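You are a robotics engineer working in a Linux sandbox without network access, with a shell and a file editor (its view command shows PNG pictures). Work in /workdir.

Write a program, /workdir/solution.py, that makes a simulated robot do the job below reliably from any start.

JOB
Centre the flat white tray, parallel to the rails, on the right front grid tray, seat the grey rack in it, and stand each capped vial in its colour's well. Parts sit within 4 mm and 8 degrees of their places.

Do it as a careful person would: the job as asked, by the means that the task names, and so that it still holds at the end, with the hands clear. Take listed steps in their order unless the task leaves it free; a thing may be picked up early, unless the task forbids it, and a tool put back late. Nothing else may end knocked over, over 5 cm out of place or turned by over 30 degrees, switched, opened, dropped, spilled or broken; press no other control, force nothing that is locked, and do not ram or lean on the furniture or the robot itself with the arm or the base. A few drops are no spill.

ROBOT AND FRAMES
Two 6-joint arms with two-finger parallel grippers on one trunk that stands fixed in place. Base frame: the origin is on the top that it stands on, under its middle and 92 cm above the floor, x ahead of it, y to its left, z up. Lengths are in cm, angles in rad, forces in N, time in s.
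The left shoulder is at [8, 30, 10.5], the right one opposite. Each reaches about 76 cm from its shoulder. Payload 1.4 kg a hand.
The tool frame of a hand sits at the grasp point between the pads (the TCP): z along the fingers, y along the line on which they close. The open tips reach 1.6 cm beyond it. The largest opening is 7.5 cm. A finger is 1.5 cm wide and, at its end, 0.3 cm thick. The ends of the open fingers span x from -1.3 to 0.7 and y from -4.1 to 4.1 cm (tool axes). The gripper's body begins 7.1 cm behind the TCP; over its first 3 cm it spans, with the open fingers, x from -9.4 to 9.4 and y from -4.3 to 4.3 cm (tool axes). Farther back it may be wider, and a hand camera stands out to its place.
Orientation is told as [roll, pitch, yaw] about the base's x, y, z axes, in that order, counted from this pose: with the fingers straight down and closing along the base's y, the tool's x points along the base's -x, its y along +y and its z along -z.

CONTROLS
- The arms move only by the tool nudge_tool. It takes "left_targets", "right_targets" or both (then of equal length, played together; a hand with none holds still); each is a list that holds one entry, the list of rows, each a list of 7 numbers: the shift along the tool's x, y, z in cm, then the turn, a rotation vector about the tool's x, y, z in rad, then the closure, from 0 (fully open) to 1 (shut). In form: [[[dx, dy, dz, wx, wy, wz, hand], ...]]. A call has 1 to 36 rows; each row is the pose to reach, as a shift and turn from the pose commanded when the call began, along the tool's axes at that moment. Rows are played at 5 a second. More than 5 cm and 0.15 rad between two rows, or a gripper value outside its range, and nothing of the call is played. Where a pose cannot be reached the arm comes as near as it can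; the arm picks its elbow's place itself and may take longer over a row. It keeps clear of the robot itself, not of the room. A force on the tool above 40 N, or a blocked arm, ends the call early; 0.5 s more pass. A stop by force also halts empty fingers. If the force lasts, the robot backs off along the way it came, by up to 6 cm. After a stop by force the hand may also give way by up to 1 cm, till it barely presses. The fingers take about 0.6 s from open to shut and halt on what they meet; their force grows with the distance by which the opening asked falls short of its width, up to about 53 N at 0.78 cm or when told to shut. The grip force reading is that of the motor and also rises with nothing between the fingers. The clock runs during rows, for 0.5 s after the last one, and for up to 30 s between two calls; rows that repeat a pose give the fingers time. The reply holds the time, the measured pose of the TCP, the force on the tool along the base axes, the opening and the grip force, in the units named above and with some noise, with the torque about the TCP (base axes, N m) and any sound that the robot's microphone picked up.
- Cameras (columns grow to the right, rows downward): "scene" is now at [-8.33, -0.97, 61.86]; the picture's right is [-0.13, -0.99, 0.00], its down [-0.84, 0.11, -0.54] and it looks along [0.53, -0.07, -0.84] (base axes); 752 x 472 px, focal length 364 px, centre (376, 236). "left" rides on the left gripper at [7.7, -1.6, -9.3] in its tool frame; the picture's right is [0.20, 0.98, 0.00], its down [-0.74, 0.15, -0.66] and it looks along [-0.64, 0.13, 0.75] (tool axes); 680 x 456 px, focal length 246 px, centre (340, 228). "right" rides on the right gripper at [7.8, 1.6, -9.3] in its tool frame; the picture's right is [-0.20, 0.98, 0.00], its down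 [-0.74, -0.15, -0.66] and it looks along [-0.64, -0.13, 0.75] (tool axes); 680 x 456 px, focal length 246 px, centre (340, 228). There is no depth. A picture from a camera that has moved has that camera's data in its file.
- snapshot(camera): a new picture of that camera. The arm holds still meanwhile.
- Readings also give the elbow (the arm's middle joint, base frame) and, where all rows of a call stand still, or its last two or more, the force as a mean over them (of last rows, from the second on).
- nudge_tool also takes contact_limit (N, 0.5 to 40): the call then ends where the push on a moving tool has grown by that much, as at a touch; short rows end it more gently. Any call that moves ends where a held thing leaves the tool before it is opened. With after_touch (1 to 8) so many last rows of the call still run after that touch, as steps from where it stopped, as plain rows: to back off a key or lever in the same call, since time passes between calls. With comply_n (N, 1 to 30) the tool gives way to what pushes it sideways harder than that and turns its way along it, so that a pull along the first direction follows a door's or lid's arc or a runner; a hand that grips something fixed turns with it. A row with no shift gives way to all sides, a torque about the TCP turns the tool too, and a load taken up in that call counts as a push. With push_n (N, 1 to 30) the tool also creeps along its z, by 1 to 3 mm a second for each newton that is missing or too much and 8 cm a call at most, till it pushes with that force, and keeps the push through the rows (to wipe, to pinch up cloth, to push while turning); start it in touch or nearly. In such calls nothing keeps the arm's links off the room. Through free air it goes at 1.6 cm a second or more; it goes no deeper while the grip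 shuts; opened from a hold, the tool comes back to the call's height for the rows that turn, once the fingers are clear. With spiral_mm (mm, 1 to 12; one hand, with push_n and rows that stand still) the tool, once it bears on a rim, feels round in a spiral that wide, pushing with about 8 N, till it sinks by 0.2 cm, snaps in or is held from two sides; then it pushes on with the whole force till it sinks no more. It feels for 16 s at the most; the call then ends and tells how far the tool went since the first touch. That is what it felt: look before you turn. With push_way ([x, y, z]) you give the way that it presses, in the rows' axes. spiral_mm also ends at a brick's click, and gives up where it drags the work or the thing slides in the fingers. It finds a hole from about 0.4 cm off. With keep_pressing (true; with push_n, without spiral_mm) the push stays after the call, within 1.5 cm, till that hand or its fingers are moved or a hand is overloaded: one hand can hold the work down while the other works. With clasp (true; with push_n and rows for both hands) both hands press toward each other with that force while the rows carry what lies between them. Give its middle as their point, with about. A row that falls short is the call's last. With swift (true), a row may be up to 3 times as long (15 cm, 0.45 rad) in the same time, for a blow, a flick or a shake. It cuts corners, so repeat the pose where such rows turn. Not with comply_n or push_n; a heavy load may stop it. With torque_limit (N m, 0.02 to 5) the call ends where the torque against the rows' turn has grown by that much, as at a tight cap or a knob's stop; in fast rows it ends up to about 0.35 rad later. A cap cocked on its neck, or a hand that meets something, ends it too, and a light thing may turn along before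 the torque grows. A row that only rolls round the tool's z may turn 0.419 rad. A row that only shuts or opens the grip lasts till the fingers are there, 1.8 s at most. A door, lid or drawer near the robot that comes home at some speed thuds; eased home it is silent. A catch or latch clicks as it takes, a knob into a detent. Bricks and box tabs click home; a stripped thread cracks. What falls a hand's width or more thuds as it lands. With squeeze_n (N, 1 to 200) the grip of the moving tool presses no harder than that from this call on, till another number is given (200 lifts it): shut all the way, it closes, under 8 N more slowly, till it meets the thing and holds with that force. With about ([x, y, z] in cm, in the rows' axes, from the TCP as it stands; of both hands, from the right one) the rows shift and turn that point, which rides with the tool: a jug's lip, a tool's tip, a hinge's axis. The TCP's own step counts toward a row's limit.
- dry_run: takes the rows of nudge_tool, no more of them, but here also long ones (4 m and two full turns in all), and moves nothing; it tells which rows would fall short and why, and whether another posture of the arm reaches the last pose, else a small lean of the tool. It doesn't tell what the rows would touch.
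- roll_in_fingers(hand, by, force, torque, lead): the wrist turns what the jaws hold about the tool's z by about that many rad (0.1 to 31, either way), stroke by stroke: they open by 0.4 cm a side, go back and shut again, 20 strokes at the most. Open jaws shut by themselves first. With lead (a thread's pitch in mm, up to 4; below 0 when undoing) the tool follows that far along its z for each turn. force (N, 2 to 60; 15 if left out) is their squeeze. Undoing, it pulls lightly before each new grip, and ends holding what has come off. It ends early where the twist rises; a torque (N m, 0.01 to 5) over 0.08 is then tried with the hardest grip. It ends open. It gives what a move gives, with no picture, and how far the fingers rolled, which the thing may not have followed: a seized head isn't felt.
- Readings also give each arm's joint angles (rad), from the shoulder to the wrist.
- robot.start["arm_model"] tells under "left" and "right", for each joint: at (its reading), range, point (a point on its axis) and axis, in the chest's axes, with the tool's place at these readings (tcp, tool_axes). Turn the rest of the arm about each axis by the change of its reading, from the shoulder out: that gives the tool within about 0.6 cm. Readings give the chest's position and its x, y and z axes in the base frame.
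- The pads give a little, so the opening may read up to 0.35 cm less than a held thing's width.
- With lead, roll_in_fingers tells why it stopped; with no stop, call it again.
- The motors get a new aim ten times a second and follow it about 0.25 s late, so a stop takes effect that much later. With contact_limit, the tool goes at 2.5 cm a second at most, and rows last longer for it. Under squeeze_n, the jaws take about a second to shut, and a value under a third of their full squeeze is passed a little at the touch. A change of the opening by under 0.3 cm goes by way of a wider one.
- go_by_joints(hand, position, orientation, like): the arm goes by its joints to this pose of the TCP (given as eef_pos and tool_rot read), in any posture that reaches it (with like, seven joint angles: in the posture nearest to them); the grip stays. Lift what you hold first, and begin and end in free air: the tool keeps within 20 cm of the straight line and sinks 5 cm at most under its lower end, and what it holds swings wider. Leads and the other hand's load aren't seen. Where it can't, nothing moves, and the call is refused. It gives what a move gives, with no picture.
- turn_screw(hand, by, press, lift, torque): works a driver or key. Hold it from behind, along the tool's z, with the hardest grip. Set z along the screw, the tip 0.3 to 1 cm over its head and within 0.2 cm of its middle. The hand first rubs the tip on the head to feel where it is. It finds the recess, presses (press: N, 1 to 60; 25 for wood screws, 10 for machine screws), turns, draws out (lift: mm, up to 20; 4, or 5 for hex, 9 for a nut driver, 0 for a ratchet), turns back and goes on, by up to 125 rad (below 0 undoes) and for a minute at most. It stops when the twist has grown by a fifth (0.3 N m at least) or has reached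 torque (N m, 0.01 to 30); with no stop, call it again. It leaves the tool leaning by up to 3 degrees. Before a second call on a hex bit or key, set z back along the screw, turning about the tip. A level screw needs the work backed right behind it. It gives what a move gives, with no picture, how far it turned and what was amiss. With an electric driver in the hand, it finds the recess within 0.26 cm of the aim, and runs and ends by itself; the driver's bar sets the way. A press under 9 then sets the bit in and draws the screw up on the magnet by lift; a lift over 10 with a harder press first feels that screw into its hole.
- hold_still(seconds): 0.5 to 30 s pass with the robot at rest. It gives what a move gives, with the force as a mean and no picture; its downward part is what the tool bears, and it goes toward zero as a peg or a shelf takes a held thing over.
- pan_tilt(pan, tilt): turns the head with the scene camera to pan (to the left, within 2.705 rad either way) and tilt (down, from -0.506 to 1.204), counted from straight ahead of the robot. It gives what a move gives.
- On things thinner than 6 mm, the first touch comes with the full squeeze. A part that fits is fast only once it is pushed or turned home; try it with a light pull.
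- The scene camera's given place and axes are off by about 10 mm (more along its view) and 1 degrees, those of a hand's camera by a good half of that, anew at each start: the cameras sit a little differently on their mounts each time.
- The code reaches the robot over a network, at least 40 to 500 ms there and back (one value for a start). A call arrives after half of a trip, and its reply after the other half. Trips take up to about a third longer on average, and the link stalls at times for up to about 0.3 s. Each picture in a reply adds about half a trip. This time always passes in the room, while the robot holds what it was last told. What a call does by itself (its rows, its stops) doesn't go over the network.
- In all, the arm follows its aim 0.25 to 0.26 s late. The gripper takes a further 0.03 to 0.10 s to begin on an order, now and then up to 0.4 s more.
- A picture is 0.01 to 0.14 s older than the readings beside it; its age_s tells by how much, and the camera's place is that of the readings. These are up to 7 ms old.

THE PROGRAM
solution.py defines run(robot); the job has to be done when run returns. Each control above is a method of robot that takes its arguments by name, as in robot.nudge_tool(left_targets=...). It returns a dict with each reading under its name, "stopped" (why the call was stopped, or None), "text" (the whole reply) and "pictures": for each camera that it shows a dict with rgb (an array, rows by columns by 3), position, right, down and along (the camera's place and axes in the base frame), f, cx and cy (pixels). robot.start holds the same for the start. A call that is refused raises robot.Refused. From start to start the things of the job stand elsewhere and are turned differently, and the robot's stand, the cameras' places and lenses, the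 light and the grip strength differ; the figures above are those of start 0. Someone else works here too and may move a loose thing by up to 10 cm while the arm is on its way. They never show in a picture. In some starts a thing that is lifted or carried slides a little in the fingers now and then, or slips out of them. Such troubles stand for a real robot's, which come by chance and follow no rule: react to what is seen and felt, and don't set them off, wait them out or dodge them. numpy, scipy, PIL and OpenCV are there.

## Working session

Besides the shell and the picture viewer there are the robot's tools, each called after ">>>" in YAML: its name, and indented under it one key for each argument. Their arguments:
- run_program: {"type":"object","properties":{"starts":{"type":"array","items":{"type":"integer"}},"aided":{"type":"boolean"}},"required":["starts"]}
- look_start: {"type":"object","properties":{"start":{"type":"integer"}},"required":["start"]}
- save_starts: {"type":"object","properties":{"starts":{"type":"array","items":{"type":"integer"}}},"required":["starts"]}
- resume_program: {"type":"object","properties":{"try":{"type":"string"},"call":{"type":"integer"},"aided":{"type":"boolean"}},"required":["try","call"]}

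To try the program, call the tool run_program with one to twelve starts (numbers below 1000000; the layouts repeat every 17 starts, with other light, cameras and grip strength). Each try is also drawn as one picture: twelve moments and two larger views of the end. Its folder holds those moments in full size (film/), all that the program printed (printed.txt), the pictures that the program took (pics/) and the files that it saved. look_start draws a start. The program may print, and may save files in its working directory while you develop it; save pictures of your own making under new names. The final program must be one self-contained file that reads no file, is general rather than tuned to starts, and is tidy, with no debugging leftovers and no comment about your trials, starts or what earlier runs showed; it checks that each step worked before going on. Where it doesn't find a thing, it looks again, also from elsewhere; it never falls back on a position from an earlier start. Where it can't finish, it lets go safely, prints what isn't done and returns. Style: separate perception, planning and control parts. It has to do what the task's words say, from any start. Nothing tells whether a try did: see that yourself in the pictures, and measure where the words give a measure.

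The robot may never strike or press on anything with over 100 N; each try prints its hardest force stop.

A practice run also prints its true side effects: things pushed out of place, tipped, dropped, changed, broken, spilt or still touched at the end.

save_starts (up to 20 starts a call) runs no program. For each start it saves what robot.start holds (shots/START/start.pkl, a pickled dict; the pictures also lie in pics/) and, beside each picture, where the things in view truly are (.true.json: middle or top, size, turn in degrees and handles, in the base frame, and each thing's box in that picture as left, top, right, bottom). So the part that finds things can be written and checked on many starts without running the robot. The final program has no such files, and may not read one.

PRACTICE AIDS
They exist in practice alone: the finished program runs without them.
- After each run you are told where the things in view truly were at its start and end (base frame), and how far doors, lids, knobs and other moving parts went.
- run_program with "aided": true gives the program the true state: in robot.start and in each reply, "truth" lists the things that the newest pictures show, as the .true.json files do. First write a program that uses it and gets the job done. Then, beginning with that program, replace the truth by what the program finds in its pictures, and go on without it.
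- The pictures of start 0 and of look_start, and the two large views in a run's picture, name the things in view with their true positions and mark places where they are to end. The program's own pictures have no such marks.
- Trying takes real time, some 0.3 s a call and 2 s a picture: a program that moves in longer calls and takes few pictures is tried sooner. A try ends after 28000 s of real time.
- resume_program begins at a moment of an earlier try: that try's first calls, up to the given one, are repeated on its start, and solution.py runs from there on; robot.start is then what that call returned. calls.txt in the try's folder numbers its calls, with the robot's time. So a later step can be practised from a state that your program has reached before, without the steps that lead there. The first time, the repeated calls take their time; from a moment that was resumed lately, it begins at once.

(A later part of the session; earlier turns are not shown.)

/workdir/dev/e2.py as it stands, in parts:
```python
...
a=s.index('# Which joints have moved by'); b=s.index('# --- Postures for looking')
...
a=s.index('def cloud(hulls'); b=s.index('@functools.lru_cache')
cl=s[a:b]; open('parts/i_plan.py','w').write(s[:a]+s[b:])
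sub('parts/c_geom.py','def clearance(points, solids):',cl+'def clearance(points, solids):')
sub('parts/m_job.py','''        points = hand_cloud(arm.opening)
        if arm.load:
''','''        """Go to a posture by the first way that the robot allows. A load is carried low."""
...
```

>>> run_program:
  starts: [119,120,121,122,123,124,125,126,127,128,129,130]

```text
start 119: the program ran to its end; ended at 761 s after 448 calls; force stops 0; side effects: none; picture: runs/027_start119/film.png
truly, at the start (base frame, cm): flat white tray middle [46.3, -37.0, 0.9], turned -90.0 degrees; grey sample rack middle [19.5, -27.0, 1.2], turned -86.0 degrees; green-capped vial middle [23.3, 28.3, 2.6], turned -56.0 degrees; red-capped vial middle [17.8, 19.5, 2.6], turned -103.0 degrees; purple-capped vial middle [19.9, 11.8, 2.6], turned -72.0 degrees; yellow-capped vial middle [25.8, 19.5, 2.6], turned -112.0 degrees; blue-capped vial middle [22.7, 4.0, 2.6], turned -70.0 degrees; orange-capped vial middle [21.3, -7.4, 2.6], turned -57.0 degrees; lane stop peg middle [37.0, 40.5, 0.8], slid to 0.0 (shut 0.0, open 2.5); left grid tray middle [46.6, 14.6, 1.4], turned -90.0 degrees; central grid tray middle [46.6, -7.6, 1.4], turned -90.0 degrees; glass vial middle [64.3, 33.1, 1.9], turned -151.0 degrees; glass vial middle [64.3, 36.3, 1.9], turned 172.0 degrees; glass vial middle [64.3, 39.6, 1.9], turned 135.0 degrees; glass vial middle [67.9, 33.1, 1.9], turned 71.0 degrees; glass vial middle [67.9, 36.3, 1.9], turned 34.0 degrees
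truly, at the end (base frame, cm): flat white tray middle [46.8, -7.4, 3.7], turned -90.0 degrees; grey sample rack middle [46.6, -7.5, 4.5], turned -90.0 degrees; green-capped vial middle [46.5, -9.7, 6.7], turned -130.0 degrees; red-capped vial middle [46.5, 3.8, 6.7], turned -88.0 degrees; purple-capped vial middle [46.6, -18.7, 6.7], turned 19.0 degrees; yellow-capped vial middle [46.6, -5.2, 6.7], turned -141.0 degrees; blue-capped vial middle [46.6, -14.3, 6.7], turned -24.0 degrees; orange-capped vial middle [46.5, -0.7, 6.7], turned 18.0 degrees; infeed switch middle [17.8, -57.5, 7.1], turned to 0.0 degrees (shut 0.0, open 60.0); outfeed switch middle [17.8, -66.0, 7.1], turned to 0.0 degrees (shut 0.0, open 60.0); main switch middle [25.2, -57.5, 7.1], turned to 60.0 degrees (shut 0.0, open 60.0); fill button middle [25.2, -66.0, 6.8], slid to -0.0 (shut 0.0, open 0.4); rubber stopper middle [5.2, -56.7, 0.9], turned -90.0 degrees; turntable switch middle [17.8, -74.4, 7.1], turned to 0.0 degrees (shut 0.0, open 60.0); glass vial middle [6.0, -67.0, 2.4], turned -102.0 degrees; rubber stopper middle [4.4, -54.1, 0.9], turned -90.0 degrees
truly, parts that move: lane stop peg slides from 0 (shut) to 25 (open) mm: 0 at the start, 0 to 0 on the way, 0 at the end; main switch turns from 0 (shut) to 60 (open) degrees: 60 at the start, 60 to 60 on the way, 60 at the end; infeed switch turns from 0 (shut) to 60 (open) degrees: 0 at the start, 0 to 0 on the way, 0 at the end; outfeed switch turns from 0 (shut) to 60 (open) degrees: 0 at the start, 0 to 0 on the way, 0 at the end; fill button slides from 0 (shut) to 4 (open) mm: -0 at the start, -0 to -0 on the way, -0 at the end; turntable switch turns from 0 (shut) to 60 (open) degrees: 0 at the start, 0 to 0 on the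 way, 0 at the end

start 120: the program ran to its end; ended at 813 s after 526 calls; force stops 0; side effects: none; picture: runs/027_start120/film.png
truly, at the start (base frame, cm): flat white tray middle [41.3, -52.0, 0.9], turned -90.0 degrees; grey sample rack middle [20.1, -45.3, 1.2], turned -95.0 degrees; green-capped vial middle [18.2, 10.2, 2.6], turned -67.0 degrees; red-capped vial middle [22.1, 2.3, 2.6], turned -93.0 degrees; purple-capped vial middle [18.8, -3.0, 2.6], turned -55.0 degrees; yellow-capped vial middle [14.5, -8.0, 2.6], turned -104.0 degrees; blue-capped vial middle [19.3, -20.5, 2.6], turned -104.0 degrees; orange-capped vial middle [20.4, -14.0, 2.6], turned 133.0 degrees; central grid tray middle [41.6, -22.6, 1.4], turned -90.0 degrees; lane stop peg middle [32.0, 25.5, 0.8], slid to 0.0 (shut 0.0, open 2.5); glass vial middle [59.3, 24.6, 1.9], turned 135.0 degrees; glass vial middle [59.3, 21.3, 1.9], turned 172.0 degrees; glass vial middle [59.3, 18.1, 1.9], turned -151.0 degrees; glass vial middle [62.9, 24.6, 1.9], turned -3.0 degrees; glass vial middle [62.9, 21.3, 1.9], turned 34.0 degrees; glass vial middle [62.9, 18.1, 1.9], turned 71.0 degrees
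truly, at the end (base frame, cm): flat white tray middle [41.7, -22.4, 3.7], turned -89.0 degrees; grey sample rack middle [41.6, -22.4, 4.5], turned -89.0 degrees; green-capped vial middle [41.6, -24.6, 6.7], turned -157.0 degrees; red-capped vial middle [41.4, -11.1, 6.7], turned -92.0 degrees; purple-capped vial middle [41.7, -33.6, 6.7], turned -160.0 degrees; yellow-capped vial middle [41.6, -20.1, 6.7], turned 138.0 degrees; blue-capped vial middle [41.7, -29.0, 6.7], turned 77.0 degrees; orange-capped vial middle [41.6, -15.6, 6.7], turned 59.0 degrees; infeed switch middle [12.8, -72.5, 7.1], turned to 0.0 degrees (shut 0.0, open 60.0); main switch middle [20.2, -72.5, 7.1], turned to 60.0 degrees (shut 0.0, open 60.0); lane stop peg middle [32.0, 25.5, 0.8], slid to 0.0 (shut 0.0, open 2.5); outfeed switch middle [12.8, -81.0, 7.1], turned to 0.0 degrees (shut 0.0, open 60.0); rubber stopper middle [-0.6, -69.1, 0.9], turned -90.0 degrees; fill button middle [20.2, -81.0, 6.8], slid to -0.0 (shut 0.0, open 0.4); rubber stopper middle [0.2, -71.7, 0.9], turned -90.0 degrees; rubber stopper middle [-3.4, -69.1, 0.9], turned -90.0 degrees
truly, parts that move: lane stop peg slides from 0 (shut) to 25 (open) mm: 0 at the start, 0 to 0 on the way, 0 at the end; infeed switch turns from 0 (shut) to 60 (open) degrees: 0 at the start, 0 to 0 on the way, 0 at the end; main switch turns from 0 (shut) to 60 (open) degrees: 60 at the start, 60 to 60 on the way, 60 at the end; outfeed switch turns from 0 (shut) to 60 (open) degrees: 0 at the start, 0 to 0 on the way, 0 at the end; fill button slides from 0 (shut) to 4 (open) mm: -0 at the start, -0 to -0 on the way, -0 at the end
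Setback: the right arm did not get there: stopped in row 8 (right hand): the held thing left the tool; the commanded pose is now the measured one

start 121: the program ran to its end; ended at 2328 s after 1465 calls; force stops 0; side effects: none; picture: runs/027_start121/film.png
truly, at the start (base frame, cm): flat white tray middle [46.3, -37.0, 0.9], turned -90.0 degrees; grey sample rack middle [21.0, -21.2, 1.2], turned -73.0 degrees; green-capped vial middle [9.7, 9.7, 2.6], turned -121.0 degrees; red-capped vial middle [25.6, 6.6, 2.6], turned 57.0 degrees; purple-capped vial middle [19.0, 12.8, 2.6], turned -117.0 degrees; yellow-capped vial middle [13.7, 0.9, 2.6], turned -125.0 degrees; blue-capped vial middle [26.1, -2.0, 2.6], turned -105.0 degrees; orange-capped vial middle [19.7, -0.6, 2.6], turned -61.0 degrees; lane stop peg middle [37.0, 40.5, 0.8], slid to 0.0 (shut 0.0, open 2.5); left grid tray middle [46.6, 14.6, 1.4], turned -90.0 degrees; central grid tray middle [46.6, -7.6, 1.4], turned -90.0 degrees; glass vial middle [64.3, 33.1, 1.9], turned -151.0 degrees; glass vial middle [64.3, 36.3, 1.9], turned 172.0 degrees; glass vial middle [64.3, 39.6, 1.9], turned 135.0 degrees; glass vial middle [67.9, 33.1, 1.9], turned 71.0 degrees; glass vial middle [67.9, 36.3, 1.9], turned 34.0 degrees
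truly, at the end (base frame, cm): flat white tray middle [46.5, -7.8, 3.7], turned -90.0 degrees; grey sample rack middle [46.6, -7.7, 4.5], turned -90.0 degrees; green-capped vial middle [46.6, -10.1, 6.7], turned -147.0 degrees; red-capped vial middle [46.5, 3.6, 6.7], turned 27.0 degrees; purple-capped vial middle [46.6, -19.0, 6.7], turned -40.0 degrees; yellow-capped vial middle [46.6, -5.4, 6.7], turned -97.0 degrees; blue-capped vial middle [46.6, -14.5, 6.7], turned -45.0 degrees; orange-capped vial middle [46.6, -1.0, 6.7], turned -2.0 degrees; outfeed switch middle [17.8, -66.0, 7.1], turned to 0.0 degrees (shut 0.0, open 60.0); infeed switch middle [17.8, -57.5, 7.1], turned to 0.0 degrees (shut 0.0, open 60.0); main switch middle [25.2, -57.5, 7.1], turned to 60.0 degrees (shut 0.0, open 60.0); turntable switch middle [17.8, -74.4, 7.1], turned to 0.0 degrees (shut 0.0, open 60.0); fill button middle [25.2, -66.0, 6.8], slid to -0.0 (shut 0.0, open 0.4); glass vial middle [6.0, -67.0, 2.4], turned -102.0 degrees; rubber stopper middle [5.2, -56.7, 0.9], turned -90.0 degrees; rubber stopper middle [3.0, -58.3, 0.9], turned -90.0 degrees
truly, parts that move: lane stop peg slides from 0 (shut) to 25 (open) mm: 0 at the start, 0 to 0 on the way, 0 at the end; main switch turns from 0 (shut) to 60 (open) degrees: 60 at the start, 60 to 60 on the way, 60 at the end; outfeed switch turns from 0 (shut) to 60 (open) degrees: 0 at the start, 0 to 0 on the way, 0 at the end; infeed switch turns from 0 (shut) to 60 (open) degrees: 0 at the start, 0 to 0 on the way, 0 at the end; turntable switch turns from 0 (shut) to 60 (open) degrees: 0 at the start, 0 to 0 on the way, 0 at the end; fill button slides from 0 (shut) to 4 (open) mm: -0 at the start, -0 to -0 on the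 way, -0 at the end
Setback: it cannot be put down as it is held

start 122: the program ran to its end; ended at 890 s after 522 calls; force stops 0; side effects: none; picture: runs/027_start122/film.png
truly, at the start (base frame, cm): flat white tray middle [46.3, -32.0, 0.9], turned -90.0 degrees; grey sample rack middle [19.0, -17.3, 1.2], turned -76.0 degrees; green-capped vial middle [22.5, 27.1, 2.6], turned -150.0 degrees; red-capped vial middle [27.3, 20.5, 2.6], turned -89.0 degrees; purple-capped vial middle [14.4, 5.9, 2.6], turned -65.0 degrees; yellow-capped vial middle [13.1, 0.9, 2.6], turned -61.0 degrees; blue-capped vial middle [26.0, 11.6, 2.6], turned -86.0 degrees; orange-capped vial middle [23.3, 0.8, 2.6], turned -91.0 degrees; left grid tray middle [46.6, 19.6, 1.4], turned -90.0 degrees; lane stop peg middle [37.0, 45.5, 0.8], slid to 0.0 (shut 0.0, open 2.5); main switch middle [25.2, -52.5, 7.1], turned to 60.0 degrees (shut 0.0, open 60.0); glass vial middle [64.3, 38.1, 1.9], turned -151.0 degrees; glass vial middle [64.3, 41.3, 1.9], turned 172.0 degrees; central grid tray middle [46.6, -2.6, 1.4], turned -90.0 degrees; glass vial middle [67.9, 38.1, 1.9], turned 71.0 degrees; glass vial middle [67.9, 41.3, 1.9], turned 34.0 degrees
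truly, at the end (base frame, cm): flat white tray middle [46.6, -2.7, 3.7], turned -90.0 degrees; grey sample rack middle [46.5, -2.7, 4.5], turned -90.0 degrees; green-capped vial middle [46.6, -4.9, 6.7], turned -149.0 degrees; red-capped vial middle [46.5, 8.6, 6.7], turned 166.0 degrees; purple-capped vial middle [46.5, -14.0, 6.7], turned -65.0 degrees; yellow-capped vial middle [46.5, -0.4, 6.7], turned -75.0 degrees; blue-capped vial middle [46.6, -9.4, 6.7], turned -10.0 degrees; orange-capped vial middle [46.6, 4.1, 6.7], turned 149.0 degrees; outfeed switch middle [17.8, -61.0, 7.1], turned to 0.0 degrees (shut 0.0, open 60.0); infeed switch middle [17.8, -52.5, 7.1], turned to 0.0 degrees (shut 0.0, open 60.0); turntable switch middle [17.8, -69.4, 7.1], turned to 0.0 degrees (shut 0.0, open 60.0); fill button middle [25.2, -61.0, 6.8], slid to -0.0 (shut 0.0, open 0.4); main switch middle [25.2, -52.5, 7.1], turned to 60.0 degrees (shut 0.0, open 60.0); glass vial middle [6.0, -62.0, 2.4], turned -102.0 degrees; reset button middle [25.2, -69.4, 6.8], slid to -0.0 (shut 0.0, open 0.4); rubber stopper middle [5.2, -51.7, 0.9], turned -90.0 degrees
truly, parts that move: lane stop peg slides from 0 (shut) to 25 (open) mm: 0 at the start, 0 to 0 on the way, 0 at the end; main switch turns from 0 (shut) to 60 (open) degrees: 60 at the start, 60 to 60 on the way, 60 at the end; infeed switch turns from 0 (shut) to 60 (open) degrees: 0 at the start, 0 to 0 on the way, 0 at the end; fill button slides from 0 (shut) to 4 (open) mm: -0 at the start, -0 to -0 on the way, -0 at the end; outfeed switch turns from 0 (shut) to 60 (open) degrees: 0 at the start, 0 to 0 on the way, 0 at the end; turntable switch turns from 0 (shut) to 60 (open) degrees: 0 at the start, 0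 to 0 on the way, 0 at the end; reset button slides from 0 (shut) to 4 (open) mm: -0 at the start, -0 to -0 on the way, -0 at the end

start 123: the program ran to its end; ended at 834 s after 459 calls; force stops 0; side effects: none; picture: runs/027_start123/film.png
truly, at the start (base frame, cm): flat white tray middle [46.3, -32.0, 0.9], turned -90.0 degrees; grey sample rack middle [21.9, -24.0, 1.2], turned -87.0 degrees; green-capped vial middle [13.6, 17.7, 2.6], turned 117.0 degrees; red-capped vial middle [21.3, 27.3, 2.6], turned -74.0 degrees; purple-capped vial middle [25.2, 19.2, 2.6], turned -129.0 degrees; yellow-capped vial middle [16.3, 3.2, 2.6], turned 160.0 degrees; blue-capped vial middle [15.1, -5.0, 2.6], turned -89.0 degrees; orange-capped vial middle [25.6, 2.2, 2.6], turned -136.0 degrees; left grid tray middle [46.6, 19.6, 1.4], turned -90.0 degrees; lane stop peg middle [37.0, 45.5, 0.8], slid to 0.0 (shut 0.0, open 2.5); main switch middle [25.2, -52.5, 7.1], turned to 60.0 degrees (shut 0.0, open 60.0); glass vial middle [64.3, 38.1, 1.9], turned -151.0 degrees; glass vial middle [64.3, 41.3, 1.9], turned 172.0 degrees; central grid tray middle [46.6, -2.6, 1.4], turned -90.0 degrees; glass vial middle [67.9, 38.1, 1.9], turned 71.0 degrees; infeed switch middle [17.8, -52.5, 7.1], turned to 0.0 degrees (shut 0.0, open 60.0)
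truly, at the end (base frame, cm): flat white tray middle [46.8, -2.5, 3.7], turned -90.0 degrees; grey sample rack middle [46.9, -2.7, 4.5], turned -89.0 degrees; green-capped vial middle [47.0, -4.9, 6.7], turned 162.0 degrees; red-capped vial middle [46.7, 8.6, 6.7], turned -15.0 degrees; purple-capped vial middle [47.0, -14.0, 6.7], turned -114.0 degrees; yellow-capped vial middle [46.9, -0.4, 6.7], turned 161.0 degrees; blue-capped vial middle [46.9, -9.5, 6.7], turned -58.0 degrees; orange-capped vial middle [46.8, 4.1, 6.7], turned -91.0 degrees; outfeed switch middle [17.8, -61.0, 7.1], turned to 0.0 degrees (shut 0.0, open 60.0); turntable switch middle [17.8, -69.4, 7.1], turned to 0.0 degrees (shut 0.0, open 60.0); infeed switch middle [17.8, -52.5, 7.1], turned to 0.0 degrees (shut 0.0, open 60.0); fill button middle [25.2, -61.0, 6.8], slid to -0.0 (shut 0.0, open 0.4); main switch middle [25.2, -52.5, 7.1], turned to 60.0 degrees (shut 0.0, open 60.0); reset button middle [25.2, -69.4, 6.8], slid to -0.0 (shut 0.0, open 0.4); glass vial middle [6.0, -62.0, 2.4], turned -102.0 degrees; glass vial middle [4.0, -68.0, 2.4], turned -65.0 degrees
truly, parts that move: lane stop peg slides from 0 (shut) to 25 (open) mm: 0 at the start, 0 to 0 on the way, 0 at the end; main switch turns from 0 (shut) to 60 (open) degrees: 60 at the start, 60 to 60 on the way, 60 at the end; infeed switch turns from 0 (shut) to 60 (open) degrees: 0 at the start, 0 to 0 on the way, 0 at the end; fill button slides from 0 (shut) to 4 (open) mm: -0 at the start, -0 to -0 on the way, -0 at the end; outfeed switch turns from 0 (shut) to 60 (open) degrees: 0 at the start, 0 to 0 on the way, 0 at the end; turntable switch turns from 0 (shut) to 60 (open) degrees: 0 at the start, 0 to 0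 on the way, 0 at the end; reset button slides from 0 (shut) to 4 (open) mm: -0 at the start, -0 to -0 on the way, -0 at the end; emergency stop button slides from 0 (shut) to 8 (open) mm: 0 at the start, 0 to 0 on the way, 0 at the end

start 124: the program ran to its end; ended at 783 s after 548 calls; force stops 0; side effects: none; picture: runs/027_start124/film.png
truly, at the start (base frame, cm): flat white tray middle [46.3, -42.0, 0.9], turned -90.0 degrees; grey sample rack middle [15.5, -21.1, 1.2], turned -90.0 degrees; green-capped vial middle [13.6, 12.9, 2.6], turned -116.0 degrees; red-capped vial middle [13.2, 1.9, 2.6], turned -21.0 degrees; purple-capped vial middle [21.0, 10.5, 2.6], turned -96.0 degrees; yellow-capped vial middle [20.7, 2.3, 2.6], turned 1.0 degrees; blue-capped vial middle [21.8, -4.7, 2.6], turned -77.0 degrees; orange-capped vial middle [25.6, -13.8, 2.6], turned -89.0 degrees; lane stop peg middle [37.0, 35.5, 0.8], slid to 0.0 (shut 0.0, open 2.5); central grid tray middle [46.6, -12.6, 1.4], turned -90.0 degrees; left grid tray middle [46.6, 9.6, 1.4], turned -90.0 degrees; glass vial middle [64.3, 28.1, 1.9], turned -151.0 degrees; glass vial middle [64.3, 31.3, 1.9], turned 172.0 degrees; glass vial middle [64.3, 34.6, 1.9], turned 135.0 degrees; glass vial middle [67.9, 28.1, 1.9], turned 71.0 degrees; glass vial middle [67.9, 31.3, 1.9], turned 34.0 degrees
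truly, at the end (base frame, cm): flat white tray middle [46.6, -12.7, 3.7], turned -90.0 degrees; grey sample rack middle [46.4, -13.0, 4.5], turned -90.0 degrees; green-capped vial middle [46.4, -15.3, 6.7], turned -128.0 degrees; red-capped vial middle [46.4, -1.7, 6.7], turned -67.0 degrees; purple-capped vial middle [46.4, -24.3, 6.7], turned -37.0 degrees; yellow-capped vial middle [46.4, -10.7, 6.7], turned 31.0 degrees; blue-capped vial middle [46.4, -19.8, 6.7], turned -17.0 degrees; orange-capped vial middle [46.4, -6.3, 6.7], turned -103.0 degrees; infeed switch middle [17.8, -62.5, 7.1], turned to 0.0 degrees (shut 0.0, open 60.0); outfeed switch middle [17.8, -71.0, 7.1], turned to 0.0 degrees (shut 0.0, open 60.0); main switch middle [25.2, -62.5, 7.1], turned to 60.0 degrees (shut 0.0, open 60.0); rubber stopper middle [5.2, -61.7, 0.9], turned -90.0 degrees; rubber stopper middle [4.4, -59.1, 0.9], turned -90.0 degrees; rubber stopper middle [3.0, -63.3, 0.9], turned -90.0 degrees; steel dish middle [3.0, -61.0, 0.9], turned -90.0 degrees; glass vial middle [6.0, -72.0, 2.4], turned -102.0 degrees
truly, parts that move: lane stop peg slides from 0 (shut) to 25 (open) mm: 0 at the start, 0 to 0 on the way, 0 at the end; infeed switch turns from 0 (shut) to 60 (open) degrees: 0 at the start, 0 to 0 on the way, 0 at the end; outfeed switch turns from 0 (shut) to 60 (open) degrees: 0 at the start, 0 to 0 on the way, 0 at the end; main switch turns from 0 (shut) to 60 (open) degrees: 60 at the start, 60 to 60 on the way, 60 at the end; fill button slides from 0 (shut) to 4 (open) mm: -0 at the start, -0 to -0 on the way, -0 at the end

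start 125: the program ran to its end; ended at 1604 s after 985 calls; force stops 0; side effects: none; picture: runs/027_start125/film.png
truly, at the start (base frame, cm): flat white tray middle [46.3, -62.0, 0.9], turned -90.0 degrees; grey sample rack middle [17.7, -47.5, 1.2], turned -73.0 degrees; green-capped vial middle [12.3, -12.2, 2.6], turned 36.0 degrees; red-capped vial middle [26.7, -9.3, 2.6], turned -112.0 degrees; purple-capped vial middle [24.2, -15.1, 2.6], turned -61.0 degrees; yellow-capped vial middle [14.0, -24.9, 2.6], turned -178.0 degrees; blue-capped vial middle [24.5, -20.9, 2.6], turned -94.0 degrees; orange-capped vial middle [18.9, -23.9, 2.6], turned -83.0 degrees; central grid tray middle [46.6, -32.6, 1.4], turned -90.0 degrees; lane stop peg middle [37.0, 15.5, 0.8], slid to 0.0 (shut 0.0, open 2.5); left grid tray middle [46.6, -10.4, 1.4], turned -90.0 degrees; glass vial middle [64.3, 14.6, 1.9], turned 135.0 degrees; glass vial middle [64.3, 11.3, 1.9], turned 172.0 degrees; glass vial middle [67.9, 14.6, 1.9], turned -3.0 degrees; glass vial middle [64.3, 8.1, 1.9], turned -151.0 degrees; glass vial middle [67.9, 11.3, 1.9], turned 34.0 degrees
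truly, at the end (base frame, cm): flat white tray middle [46.6, -32.5, 3.7], turned -90.0 degrees; grey sample rack middle [46.5, -32.4, 4.5], turned -90.0 degrees; green-capped vial middle [46.5, -34.6, 6.7], turned -145.0 degrees; red-capped vial middle [46.4, -21.1, 6.7], turned -97.0 degrees; purple-capped vial middle [25.0, -15.0, 2.6], turned -65.0 degrees; yellow-capped vial middle [18.6, -0.7, 2.6], turned 142.0 degrees; blue-capped vial middle [46.5, -39.0, 6.7], turned -169.0 degrees; orange-capped vial middle [46.5, -25.6, 6.7], turned -127.0 degrees; lane stop peg middle [37.0, 15.5, 0.8], slid to 0.0 (shut 0.0, open 2.5); infeed switch middle [17.8, -82.5, 7.1], turned to 0.0 degrees (shut 0.0, open 60.0); rubber stopper middle [4.4, -79.1, 0.9], turned -90.0 degrees; main switch middle [25.2, -82.5, 7.1], turned to 60.0 degrees (shut 0.0, open 60.0); rubber stopper middle [1.6, -79.1, 0.9], turned -90.0 degrees; rubber stopper middle [5.2, -81.7, 0.9], turned -90.0 degrees; steel dish middle [3.0, -81.0, 0.9], turned -90.0 degrees; rubber stopper middle [0.8, -81.7, 0.9], turned -90.0 degrees
truly, parts that move: lane stop peg slides from 0 (shut) to 25 (open) mm: 0 at the start, 0 to 0 on the way, 0 at the end; infeed switch turns from 0 (shut) to 60 (open) degrees: 0 at the start, 0 to 0 on the way, 0 at the end; main switch turns from 0 (shut) to 60 (open) degrees: 60 at the start, 60 to 60 on the way, 60 at the end; outfeed switch turns from 0 (shut) to 60 (open) degrees: 0 at the start, 0 to 0 on the way, 0 at the end
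Setback: things had moved when the hand came
Setback: the right arm would meet the robot's own body
Setback: the rack was not seen in its place
Setback: the rack was not seen in its place
Setback: the rack was not seen in its place
Setback: the rack was not seen in its place
Setback: the rack was not seen in its place
Setback: the rack was not seen in its place
Setback: the rack was not seen in its place
Setback: the rack was not seen in its place
Setback: the rack was not seen in its place
Setback: the rack was not seen in its place
Not done: the grey rack is not in its place.
Not done: the red vial is not in its place.
Not done: the orange vial is not in its place.
Not done: the yellow vial is not in its place.
Not done: the green vial is not in its place.
Not done: the blue vial is not in its place.
Not done: the purple vial is not in its place.

start 126: the program ran to its end; ended at 954 s after 493 calls; force stops 0; side effects: none; picture: runs/027_start126/film.png
truly, at the start (base frame, cm): flat white tray middle [46.3, -37.0, 0.9], turned -90.0 degrees; grey sample rack middle [23.6, -30.8, 1.2], turned -101.0 degrees; green-capped vial middle [13.4, 21.4, 2.6], turned -71.0 degrees; red-capped vial middle [16.2, 7.0, 2.6], turned 176.0 degrees; purple-capped vial middle [19.0, 14.5, 2.6], turned -102.0 degrees; yellow-capped vial middle [15.6, 2.2, 2.6], turned -93.0 degrees; blue-capped vial middle [25.5, -7.6, 2.6], turned -112.0 degrees; orange-capped vial middle [23.4, 6.0, 2.6], turned -1.0 degrees; lane stop peg middle [37.0, 40.5, 0.8], slid to 0.0 (shut 0.0, open 2.5); left grid tray middle [46.6, 14.6, 1.4], turned -90.0 degrees; central grid tray middle [46.6, -7.6, 1.4], turned -90.0 degrees; glass vial middle [64.3, 33.1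, 1.9], turned -151.0 degrees; glass vial middle [64.3, 36.3, 1.9], turned 172.0 degrees; glass vial middle [64.3, 39.6, 1.9], turned 135.0 degrees; glass vial middle [67.9, 33.1, 1.9], turned 71.0 degrees; glass vial middle [67.9, 36.3, 1.9], turned 34.0 degrees
truly, at the end (base frame, cm): flat white tray middle [46.7, -7.6, 3.7], turned -90.0 degrees; grey sample rack middle [46.6, -7.5, 4.5], turned -90.0 degrees; green-capped vial middle [46.6, -9.7, 6.7], turned 140.0 degrees; red-capped vial middle [46.6, 3.8, 6.7], turned -95.0 degrees; purple-capped vial middle [46.6, -18.9, 6.7], turned -27.0 degrees; yellow-capped vial middle [46.6, -5.3, 6.7], turned -79.0 degrees; blue-capped vial middle [46.6, -14.3, 6.7], turned -112.0 degrees; orange-capped vial middle [46.7, -0.8, 6.7], turned 59.0 degrees; infeed switch middle [17.8, -57.5, 7.1], turned to 0.0 degrees (shut 0.0, open 60.0); outfeed switch middle [17.8, -66.0, 7.1], turned to 0.0 degrees (shut 0.0, open 60.0); main switch middle [25.2, -57.5, 7.1], turned to 60.0 degrees (shut 0.0, open 60.0); fill button middle [25.2, -66.0, 6.8], slid to -0.0 (shut 0.0, open 0.4); turntable switch middle [17.8, -74.4, 7.1], turned to 0.0 degrees (shut 0.0, open 60.0); rubber stopper middle [5.2, -56.7, 0.9], turned -90.0 degrees; glass vial middle [6.0, -67.0, 2.4], turned -102.0 degrees; rubber stopper middle [4.4, -54.1, 0.9], turned -90.0 degrees
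truly, parts that move: lane stop peg slides from 0 (shut) to 25 (open) mm: 0 at the start, 0 to 0 on the way, 0 at the end; main switch turns from 0 (shut) to 60 (open) degrees: 60 at the start, 60 to 60 on the way, 60 at the end; infeed switch turns from 0 (shut) to 60 (open) degrees: 0 at the start, 0 to 0 on the way, 0 at the end; outfeed switch turns from 0 (shut) to 60 (open) degrees: 0 at the start, 0 to 0 on the way, 0 at the end; fill button slides from 0 (shut) to 4 (open) mm: -0 at the start, -0 to -0 on the way, -0 at the end; turntable switch turns from 0 (shut) to 60 (open) degrees: 0 at the start, 0 to 0 on the way, 0 at the end
Setback: the right arm would meet the robot's own body
Setback: the right arm would meet the robot's own body

start 127: the program ran to its end; ended at 1025 s after 609 calls; force stops 0; side effects: none; picture: runs/027_start127/film.png
truly, at the start (base frame, cm): flat white tray middle [46.3, -42.0, 0.9], turned -90.0 degrees; grey sample rack middle [22.4, -32.5, 1.2], turned -102.0 degrees; green-capped vial middle [8.9, 11.0, 2.6], turned -72.0 degrees; red-capped vial middle [26.0, 7.4, 2.6], turned -110.0 degrees; purple-capped vial middle [25.3, 17.8, 2.6], turned -94.0 degrees; yellow-capped vial middle [16.2, -4.6, 2.6], turned -70.0 degrees; blue-capped vial middle [22.9, -5.3, 2.6], turned -89.0 degrees; orange-capped vial middle [22.7, -11.3, 2.6], turned -55.0 degrees; lane stop peg middle [37.0, 35.5, 0.8], slid to 0.0 (shut 0.0, open 2.5); central grid tray middle [46.6, -12.6, 1.4], turned -90.0 degrees; left grid tray middle [46.6, 9.6, 1.4], turned -90.0 degrees; glass vial middle [64.3, 28.1, 1.9], turned -151.0 degrees; glass vial middle [64.3, 31.3, 1.9], turned 172.0 degrees; glass vial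 middle [64.3, 34.6, 1.9], turned 135.0 degrees; glass vial middle [67.9, 28.1, 1.9], turned 71.0 degrees; glass vial middle [67.9, 31.3, 1.9], turned 34.0 degrees
truly, at the end (base frame, cm): flat white tray middle [46.6, -12.5, 3.7], turned -90.0 degrees; grey sample rack middle [46.5, -12.8, 4.5], turned -90.0 degrees; green-capped vial middle [46.6, -15.1, 6.7], turned -11.0 degrees; red-capped vial middle [46.5, -1.5, 6.7], turned -155.0 degrees; purple-capped vial middle [46.5, -24.1, 6.7], turned -79.0 degrees; yellow-capped vial middle [46.4, -10.5, 6.7], turned -100.0 degrees; blue-capped vial middle [46.6, -19.5, 6.7], turned -13.0 degrees; orange-capped vial middle [46.5, -6.1, 6.7], turned 19.0 degrees; infeed switch middle [17.8, -62.5, 7.1], turned to 0.0 degrees (shut 0.0, open 60.0); outfeed switch middle [17.8, -71.0, 7.1], turned to 0.0 degrees (shut 0.0, open 60.0); main switch middle [25.2, -62.5, 7.1], turned to 60.0 degrees (shut 0.0, open 60.0); rubber stopper middle [5.2, -61.7, 0.9], turned -90.0 degrees; rubber stopper middle [4.4, -59.1, 0.9], turned -90.0 degrees; fill button middle [25.2, -71.0, 6.8], slid to -0.0 (shut 0.0, open 0.4); rubber stopper middle [3.0, -63.3, 0.9], turned -90.0 degrees; steel dish middle [3.0, -61.0, 0.9], turned -90.0 degrees
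truly, parts that move: lane stop peg slides from 0 (shut) to 25 (open) mm: 0 at the start, 0 to 0 on the way, 0 at the end; infeed switch turns from 0 (shut) to 60 (open) degrees: 0 at the start, 0 to 0 on the way, 0 at the end; outfeed switch turns from 0 (shut) to 60 (open) degrees: 0 at the start, 0 to 0 on the way, 0 at the end; main switch turns from 0 (shut) to 60 (open) degrees: 60 at the start, 60 to 60 on the way, 60 at the end; fill button slides from 0 (shut) to 4 (open) mm: -0 at the start, -0 to -0 on the way, -0 at the end; turntable switch turns from 0 (shut) to 60 (open) degrees: 0 at the start, 0 to 0 on the way, 0 at the end
Setback: things had moved when the hand came

start 128: the program ran to its end; ended at 779 s after 488 calls; force stops 0; side effects: none; picture: runs/027_start128/film.png
truly, at the start (base frame, cm): flat white tray middle [46.3, -32.0, 0.9], turned -90.0 degrees; grey sample rack middle [19.3, -21.3, 1.2], turned -98.0 degrees; green-capped vial middle [11.2, 15.5, 2.6], turned -78.0 degrees; red-capped vial middle [19.7, 22.2, 2.6], turned -76.0 degrees; purple-capped vial middle [25.5, 27.7, 2.6], turned -70.0 degrees; yellow-capped vial middle [27.1, -0.1, 2.6], turned 168.0 degrees; blue-capped vial middle [21.1, 12.8, 2.6], turned -90.0 degrees; orange-capped vial middle [19.5, 7.1, 2.6], turned -123.0 degrees; left grid tray middle [46.6, 19.6, 1.4], turned -90.0 degrees; lane stop peg middle [37.0, 45.5, 0.8], slid to 0.0 (shut 0.0, open 2.5); main switch middle [25.2, -52.5, 7.1], turned to 60.0 degrees (shut 0.0, open 60.0); glass vial middle [64.3, 38.1, 1.9], turned -151.0 degrees; glass vial middle [64.3, 41.3, 1.9], turned 172.0 degrees; central grid tray middle [46.6, -2.6, 1.4], turned -90.0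 degrees; glass vial middle [67.9, 38.1, 1.9], turned 71.0 degrees; glass vial middle [67.9, 41.3, 1.9], turned 34.0 degrees
truly, at the end (base frame, cm): flat white tray middle [46.7, -2.6, 3.7], turned -90.0 degrees; grey sample rack middle [46.8, -2.7, 4.5], turned -90.0 degrees; green-capped vial middle [46.8, -4.9, 6.7], turned -92.0 degrees; red-capped vial middle [46.7, 8.5, 6.7], turned 14.0 degrees; purple-capped vial middle [46.8, -14.0, 6.7], turned -71.0 degrees; yellow-capped vial middle [46.8, -0.4, 6.7], turned -118.0 degrees; blue-capped vial middle [46.7, -9.5, 6.7], turned -15.0 degrees; orange-capped vial middle [46.8, 4.0, 6.7], turned -107.0 degrees; outfeed switch middle [17.8, -61.0, 7.1], turned to 0.0 degrees (shut 0.0, open 60.0); infeed switch middle [17.8, -52.5, 7.1], turned to 0.0 degrees (shut 0.0, open 60.0); turntable switch middle [17.8, -69.4, 7.1], turned to 0.0 degrees (shut 0.0, open 60.0); fill button middle [25.2, -61.0, 6.8], slid to -0.0 (shut 0.0, open 0.4); main switch middle [25.2, -52.5, 7.1], turned to 60.0 degrees (shut 0.0, open 60.0); glass vial middle [6.0, -62.0, 2.4], turned -102.0 degrees; glass vial middle [4.0, -68.0, 2.4], turned -65.0 degrees; rubber stopper middle [5.2, -51.7, 0.9], turned -90.0 degrees
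truly, parts that move: lane stop peg slides from 0 (shut) to 25 (open) mm: 0 at the start, 0 to 0 on the way, 0 at the end; main switch turns from 0 (shut) to 60 (open) degrees: 60 at the start, 60 to 60 on the way, 60 at the end; infeed switch turns from 0 (shut) to 60 (open) degrees: 0 at the start, 0 to 0 on the way, 0 at the end; fill button slides from 0 (shut) to 4 (open) mm: -0 at the start, -0 to -0 on the way, -0 at the end; outfeed switch turns from 0 (shut) to 60 (open) degrees: 0 at the start, 0 to 0 on the way, 0 at the end; turntable switch turns from 0 (shut) to 60 (open) degrees: 0 at the start, 0 to 0 on the way, 0 at the end; reset button slides from 0 (shut) to 4 (open) mm: -0 at the start, -0 to -0 on the way, -0 at the end

start 129: the program ran to its end; ended at 1041 s after 544 calls; force stops 0; side effects: none; picture: runs/027_start129/film.png
truly, at the start (base frame, cm): flat white tray middle [46.3, -22.0, 0.9], turned -90.0 degrees; grey sample rack middle [14.6, -1.1, 1.2], turned -86.0 degrees; red-capped vial middle [15.0, 18.2, 2.6], turned 124.0 degrees; purple-capped vial middle [24.9, 28.4, 2.6], turned -82.0 degrees; yellow-capped vial middle [23.1, 21.8, 2.6], turned -67.0 degrees; blue-capped vial middle [24.4, 3.7, 2.6], turned -67.0 degrees; orange-capped vial middle [24.5, 9.8, 2.6], turned -85.0 degrees; left grid tray middle [46.6, 29.6, 1.4], turned -90.0 degrees; central grid tray middle [46.6, 7.4, 1.4], turned -90.0 degrees; infeed switch middle [17.8, -42.5, 7.1], turned to 0.0 degrees (shut 0.0, open 60.0); fill button middle [25.2, -51.0, 6.8], slid to -0.0 (shut 0.0, open 0.4); lane stop peg middle [37.0, 55.5, 0.8], slid to 0.0 (shut 0.0, open 2.5); outfeed switch middle [17.8, -51.0, 7.1], turned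 to 0.0 degrees (shut 0.0, open 60.0); glass vial middle [64.3, 51.3, 1.9], turned 172.0 degrees; glass vial middle [64.3, 54.6, 1.9], turned 135.0 degrees; glass vial middle [67.9, 51.3, 1.9], turned 34.0 degrees
truly, at the end (base frame, cm): flat white tray middle [46.6, 7.5, 3.7], turned -90.0 degrees; grey sample rack middle [46.6, 7.5, 4.5], turned -90.0 degrees; green-capped vial middle [46.5, 5.3, 6.7], turned 65.0 degrees; red-capped vial middle [46.7, 18.8, 6.7], turned -132.0 degrees; purple-capped vial middle [46.5, -3.8, 6.7], turned -6.0 degrees; yellow-capped vial middle [46.5, 9.8, 6.7], turned -22.0 degrees; blue-capped vial middle [46.6, 0.8, 6.7], turned -8.0 degrees; orange-capped vial middle [46.6, 14.3, 6.7], turned -160.0 degrees; turntable switch middle [17.8, -59.4, 7.1], turned to 0.0 degrees (shut 0.0, open 60.0); outfeed switch middle [17.8, -51.0, 7.1], turned to 0.0 degrees (shut 0.0, open 60.0); light switch middle [17.8, -67.9, 7.1], turned to 60.0 degrees (shut 0.0, open 60.0); reset button middle [25.2, -59.4, 6.8], slid to -0.0 (shut 0.0, open 0.4); emergency stop button middle [25.2, -67.9, 8.8], slid to 0.0 (shut 0.0, open 0.8); fill button middle [25.2, -51.0, 6.8], slid to -0.0 (shut 0.0, open 0.4); infeed switch middle [17.8, -42.5, 7.1], turned to 0.0 degrees (shut 0.0, open 60.0); glass vial middle [6.0, -64.0, 2.4], turned -28.0 degrees
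truly, parts that move: infeed switch turns from 0 (shut) to 60 (open) degrees: 0 at the start, 0 to 0 on the way, 0 at the end; fill button slides from 0 (shut) to 4 (open) mm: -0 at the start, -0 to -0 on the way, -0 at the end; lane stop peg slides from 0 (shut) to 25 (open) mm: 0 at the start, 0 to 0 on the way, 0 at the end; outfeed switch turns from 0 (shut) to 60 (open) degrees: 0 at the start, 0 to 0 on the way, 0 at the end; main switch turns from 0 (shut) to 60 (open) degrees: 60 at the start, 60 to 60 on the way, 60 at the end; turntable switch turns from 0 (shut) to 60 (open) degrees: 0 at the start, 0 to 0 on the way, 0 at the end; light switch turns from 0 (shut) to 60 (open) degrees: 60 at the start, 60 to 60 on the way, 60 at the end; reset button slides from 0 (shut) to 4 (open) mm: -0 at the start, -0 to -0 on the way, -0 at the end

start 130: the program ran to its end; ended at 1174 s after 971 calls; force stops 0; side effects: none; picture: runs/027_start130/film.png
truly, at the start (base frame, cm): flat white tray middle [41.3, -47.0, 0.9], turned -90.0 degrees; grey sample rack middle [15.9, -39.3, 1.2], turned -85.0 degrees; green-capped vial middle [10.3, -1.8, 2.6], turned -27.0 degrees; red-capped vial middle [19.3, 7.8, 2.6], turned -119.0 degrees; purple-capped vial middle [20.4, 1.3, 2.6], turned -90.0 degrees; yellow-capped vial middle [8.2, -16.3, 2.6], turned -100.0 degrees; blue-capped vial middle [14.6, -7.4, 2.6], turned -111.0 degrees; orange-capped vial middle [17.3, -16.5, 2.6], turned -128.0 degrees; lane stop peg middle [32.0, 30.5, 0.8], slid to 0.0 (shut 0.0, open 2.5); central grid tray middle [41.6, -17.6, 1.4], turned -90.0 degrees; glass vial middle [59.3, 29.6, 1.9], turned 135.0 degrees; glass vial middle [59.3, 26.3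, 1.9], turned 172.0 degrees; glass vial middle [59.3, 23.1, 1.9], turned -151.0 degrees; glass vial middle [62.9, 29.6, 1.9], turned -3.0 degrees; glass vial middle [62.9, 26.3, 1.9], turned 34.0 degrees; glass vial middle [62.9, 23.1, 1.9], turned 71.0 degrees
truly, at the end (base frame, cm): flat white tray middle [41.6, -17.6, 3.7], turned -90.0 degrees; grey sample rack middle [41.6, -17.7, 4.5], turned -90.0 degrees; green-capped vial middle [41.6, -20.0, 6.7], turned -26.0 degrees; red-capped vial middle [41.5, -6.4, 6.7], turned -104.0 degrees; purple-capped vial middle [41.6, -28.9, 6.7], turned -164.0 degrees; yellow-capped vial middle [41.6, -15.5, 6.7], turned -100.0 degrees; blue-capped vial middle [41.6, -24.4, 6.7], turned 175.0 degrees; orange-capped vial middle [41.5, -11.0, 6.7], turned 173.0 degrees; infeed switch middle [12.8, -67.5, 7.1], turned to 0.0 degrees (shut 0.0, open 60.0); main switch middle [20.2, -67.5, 7.1], turned to 60.0 degrees (shut 0.0, open 60.0); outfeed switch middle [12.8, -76.0, 7.1], turned to 0.0 degrees (shut 0.0, open 60.0); fill button middle [20.2, -76.0, 6.8], slid to -0.0 (shut 0.0, open 0.4); lane stop peg middle [32.0, 30.5, 0.8], slid to 0.0 (shut 0.0, open 2.5); rubber stopper middle [-0.6, -64.1, 0.9], turned -90.0 degrees; rubber stopper middle [0.2, -66.7, 0.9], turned -90.0 degrees; steel dish middle [-2.0, -66.0, 0.9], turned -90.0 degrees
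truly, parts that move: lane stop peg slides from 0 (shut) to 25 (open) mm: 0 at the start, 0 to 0 on the way, 0 at the end; infeed switch turns from 0 (shut) to 60 (open) degrees: 0 at the start, 0 to 0 on the way, 0 at the end; main switch turns from 0 (shut) to 60 (open) degrees: 60 at the start, 60 to 60 on the way, 60 at the end; outfeed switch turns from 0 (shut) to 60 (open) degrees: 0 at the start, 0 to 0 on the way, 0 at the end; fill button slides from 0 (shut) to 4 (open) mm: -0 at the start, -0 to -0 on the way, -0 at the end
Setback: it was lost from sight
Setback: the right arm would meet the robot's own body
Setback: the right arm did not get there: out of reach
Setback: the right arm would meet the robot's own body
Setback: the right arm would meet the robot's own body
Setback: the left arm would meet the robot's own body
Setback: the right arm would meet the robot's own body
Setback: the right arm would meet the robot's own body
```

```bash
cd /workdir/runs/027_start125; ls; ls pics | grep png | wc -l; ls pics | grep png | tr '\n' ' '; head -5 calls.txt | cut -c1-200; cat ../../dev/pic.py; cat ../../dev/t57.py; cat ../../dev/off.py | head -50
```

```text
calls.txt
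film
film.png
pics
printed.txt
solution.py
213
000_left.png 000_right.png 000_scene.png 010_scene.png 014_left.png 018_left.png 022_left.png 026_left.png 030_left.png 034_left.png 038_left.png 041_left.png 046_left.png 054_right.png 058_right.png 062_right.png 066_right.png 070_right.png 074_right.png 078_right.png 081_right.png 085_right.png 091_scene.png 093_scene.png 095_scene.png 097_scene.png 1002_right.png 1007_right.png 1008_right.png 1011_right.png 1018_right.png 101_right.png 1021_right.png 1035_scene.png 1039_right.png 106_scene.png 112_right.png 117_right.png 123_right.png 125_right.png 135_right.png 139_right.png 140_right.png 143_right.png 164_right.png 170_right.png 179_right.png 183_right.png 187_right.png 192_right.png 194_right.png 199_right.png 204_right.png 205_right.png 208_right.png 227_right.png 233_right.png 236_right.png 241_right.png 243_right.png 248_right.png 253_right.png 254_right.png 257_right.png 268_right.png 274_right.png 277_right.png 282_right.png 284_right.png 289_right.png 294_right.png 295_right.png 298_right.png 313_right.png 320_right.png 330_right.png 337_right.png 340_right.png 345_right.png 347_right.png 352_right.png 358_right.png 359_right.png 362_right.png 373_right.png 379_right.png 384_right.png 389_right.png 391_right.png 396_right.png 402_right.png 403_right.png 406_right.png 417_right.png 422_right.png 426_right.png 431_right.png 433_right.png 438_right.png 443_right.png 444_right.png 447_right.png 455_right.png 458_right.png 471_right.png 474_right.png 490_left.png 493_left.png 502_left.png 504_left.png 509_left.png 514_left.png 517_left.png 535_right.png 539_right.png 544_right.png 546_right.png 551_right.png 556_right.png 557_right.png 564_right.png 572_right.png 575_right.png 588_scene.png 591_right.png 596_right.png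 601_right.png 606_right.png 608_right.png 613_right.png 619_right.png 620_right.png 623_right.png 630_right.png 633_right.png 647_scene.png 650_right.png 655_right.png 658_right.png 663_right.png 665_right.png 670_right.png 675_right.png 676_right.png 680_right.png 687_right.png 690_right.png 703_scene.png 706_right.png 711_right.png 714_right.png 719_right.png 721_right.png 726_right.png 731_right.png 732_right.png 736_right.png 743_right.png 746_right.png 759_right.png 764_scene.png 767_right.png 770_right.png 773_right.png 778_right.png 780_right.png 785_right.png 790_right.png 791_right.png 794_right.png 802_right.png 805_right.png 818_right.png 821_right.png 826_right.png 829_right.png 834_right.png 836_right.png 841_right.png 847_right.png 848_right.png 851_right.png 858_right.png 861_right.png 875_scene.png 878_right.png 882_right.png 885_right.png 890_right.png 892_right.png 897_right.png 901_right.png 902_right.png 908_right.png 911_right.png 925_scene.png 928_right.png 932_right.png 935_right.png 940_right.png 942_right.png 947_right.png 952_right.png 953_right.png 956_right.png 963_right.png 967_right.png 981_scene.png 984_right.png 987_right.png 990_right.png 995_right.png 997_right.png 1 0.9 s go_by_joints
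2 1.0 s dry_run
3 4.5 s nudge_tool
4 5.3 s go_by_joints
5 5.5 s dry_run
from util import *
ims=[]
for a in sys.argv[1:]:
    if '_' in a: st,calls=full_log(a); continue
    i=max(j for j in range(int(a)) if calls[j][0]=='snapshot'); c,p=next(iter(calls[i][2]['pictures'].items()))
    im=np.ascontiguousarray(p['rgb'] if c=='scene' else p['rgb'][::-1,::-1]); cv2.putText(im,f'{i+1} {c}',(5,20),0,0.7,(0,255,0),2); ims.append(im)
save(ims)
from t30 import *
e=[e for e in events(sys.argv[1]) if e['call']==int(sys.argv[2]) and e['kind']=='find' and sys.argv[3] in e['name']][0]
s,t=station_of(e); v=view_of(e); F=[]
of=type(t).fit
def fit(self,view,b,bodies):
    r=of(self,view,b,bodies); print(d(b.pose),'->',d(r.pose),r.agreeing,round(r.share,2)); F.append(r.pose); return r
type(t).fit=fit
r=s.find(v,t,*e['args']); print(tr(e))
save([overlay(e,P,v) for P in (F[0],r)])
from util import *
class Dummy:
    class Refused(Exception): pass
    def __init__(s,i): s.start=start(i)
def job_for(i):
    j=Job(Dummy(i)); T=truth(i); 
    if 'central' not in T: T['central']=dict(T['left']); T['central']['centre']=list(np.array(T['left']['centre'])-(0,22.2,0))
    G=pose([*T['central']['centre'][:2],0]); R=inverse(G)
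    j.station.grids=[np.eye(4),pose((0,22.2,0)),pose((25,-5.3,0))]
    j.fixtures=fixtures(R,[a.model.points[0] for a in j.arms],j.station.grids)
    for a in j.arms: a.model.robot=R; a.may_take=lambda q:True
    j.park=lambda *a:None; j.working_arms=list(j.arms)
    for t in j.station.things:
        k={'white':'flat'}.get(t.name.split()[0],t.name.split()[0])
        if k in T: t.lost=False; t.pose=R@tpose(T[k]) if k in('flat','grey') else pose(apply(R,tpose(T[k])[:3,3]))
    return j
def desc(T): y = yaw_of(T); return "%d/%d" % (round(np.degrees(y)), round(np.degrees(turn_vector(FINGERS_DOWN @ turn(-y * UP) @ T[:3, :3])[1])))
```

View /workdir/runs/027_start125/film.png

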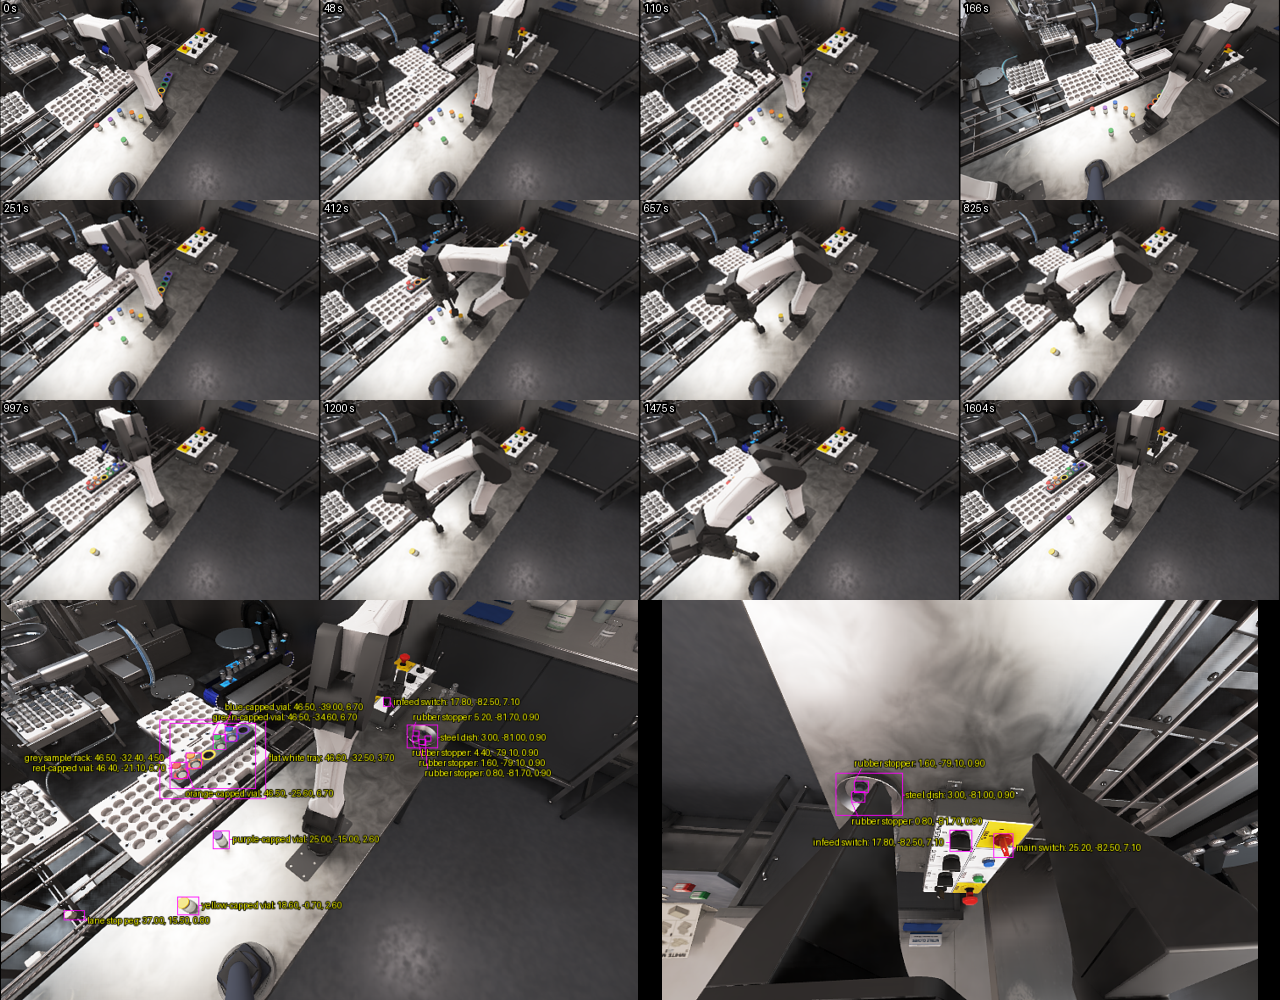

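```bash
cd /workdir/runs/027_start125/pics; python3 -c "
import cv2,numpy as np
ims=[cv2.imread(n+'_right.png')[::-1,::-1].copy() for n in ('556','557','619','620')]
cv2.imwrite('/workdir/pics/a.png',np.vstack([np.hstack(ims[:2]),np.hstack(ims[2:])]))"; cat 557_right.json
```

```text
{"position": [47.16, -32.69, 18.27], "right": [0.9954, -0.0481, 0.0827], "down": [-0.0956, -0.5043, 0.8582], "along": [0.0005, -0.8622, -0.5066], "f": 246.0, "cx": 340.0, "cy": 228.0, "age_s": 0.025}
```

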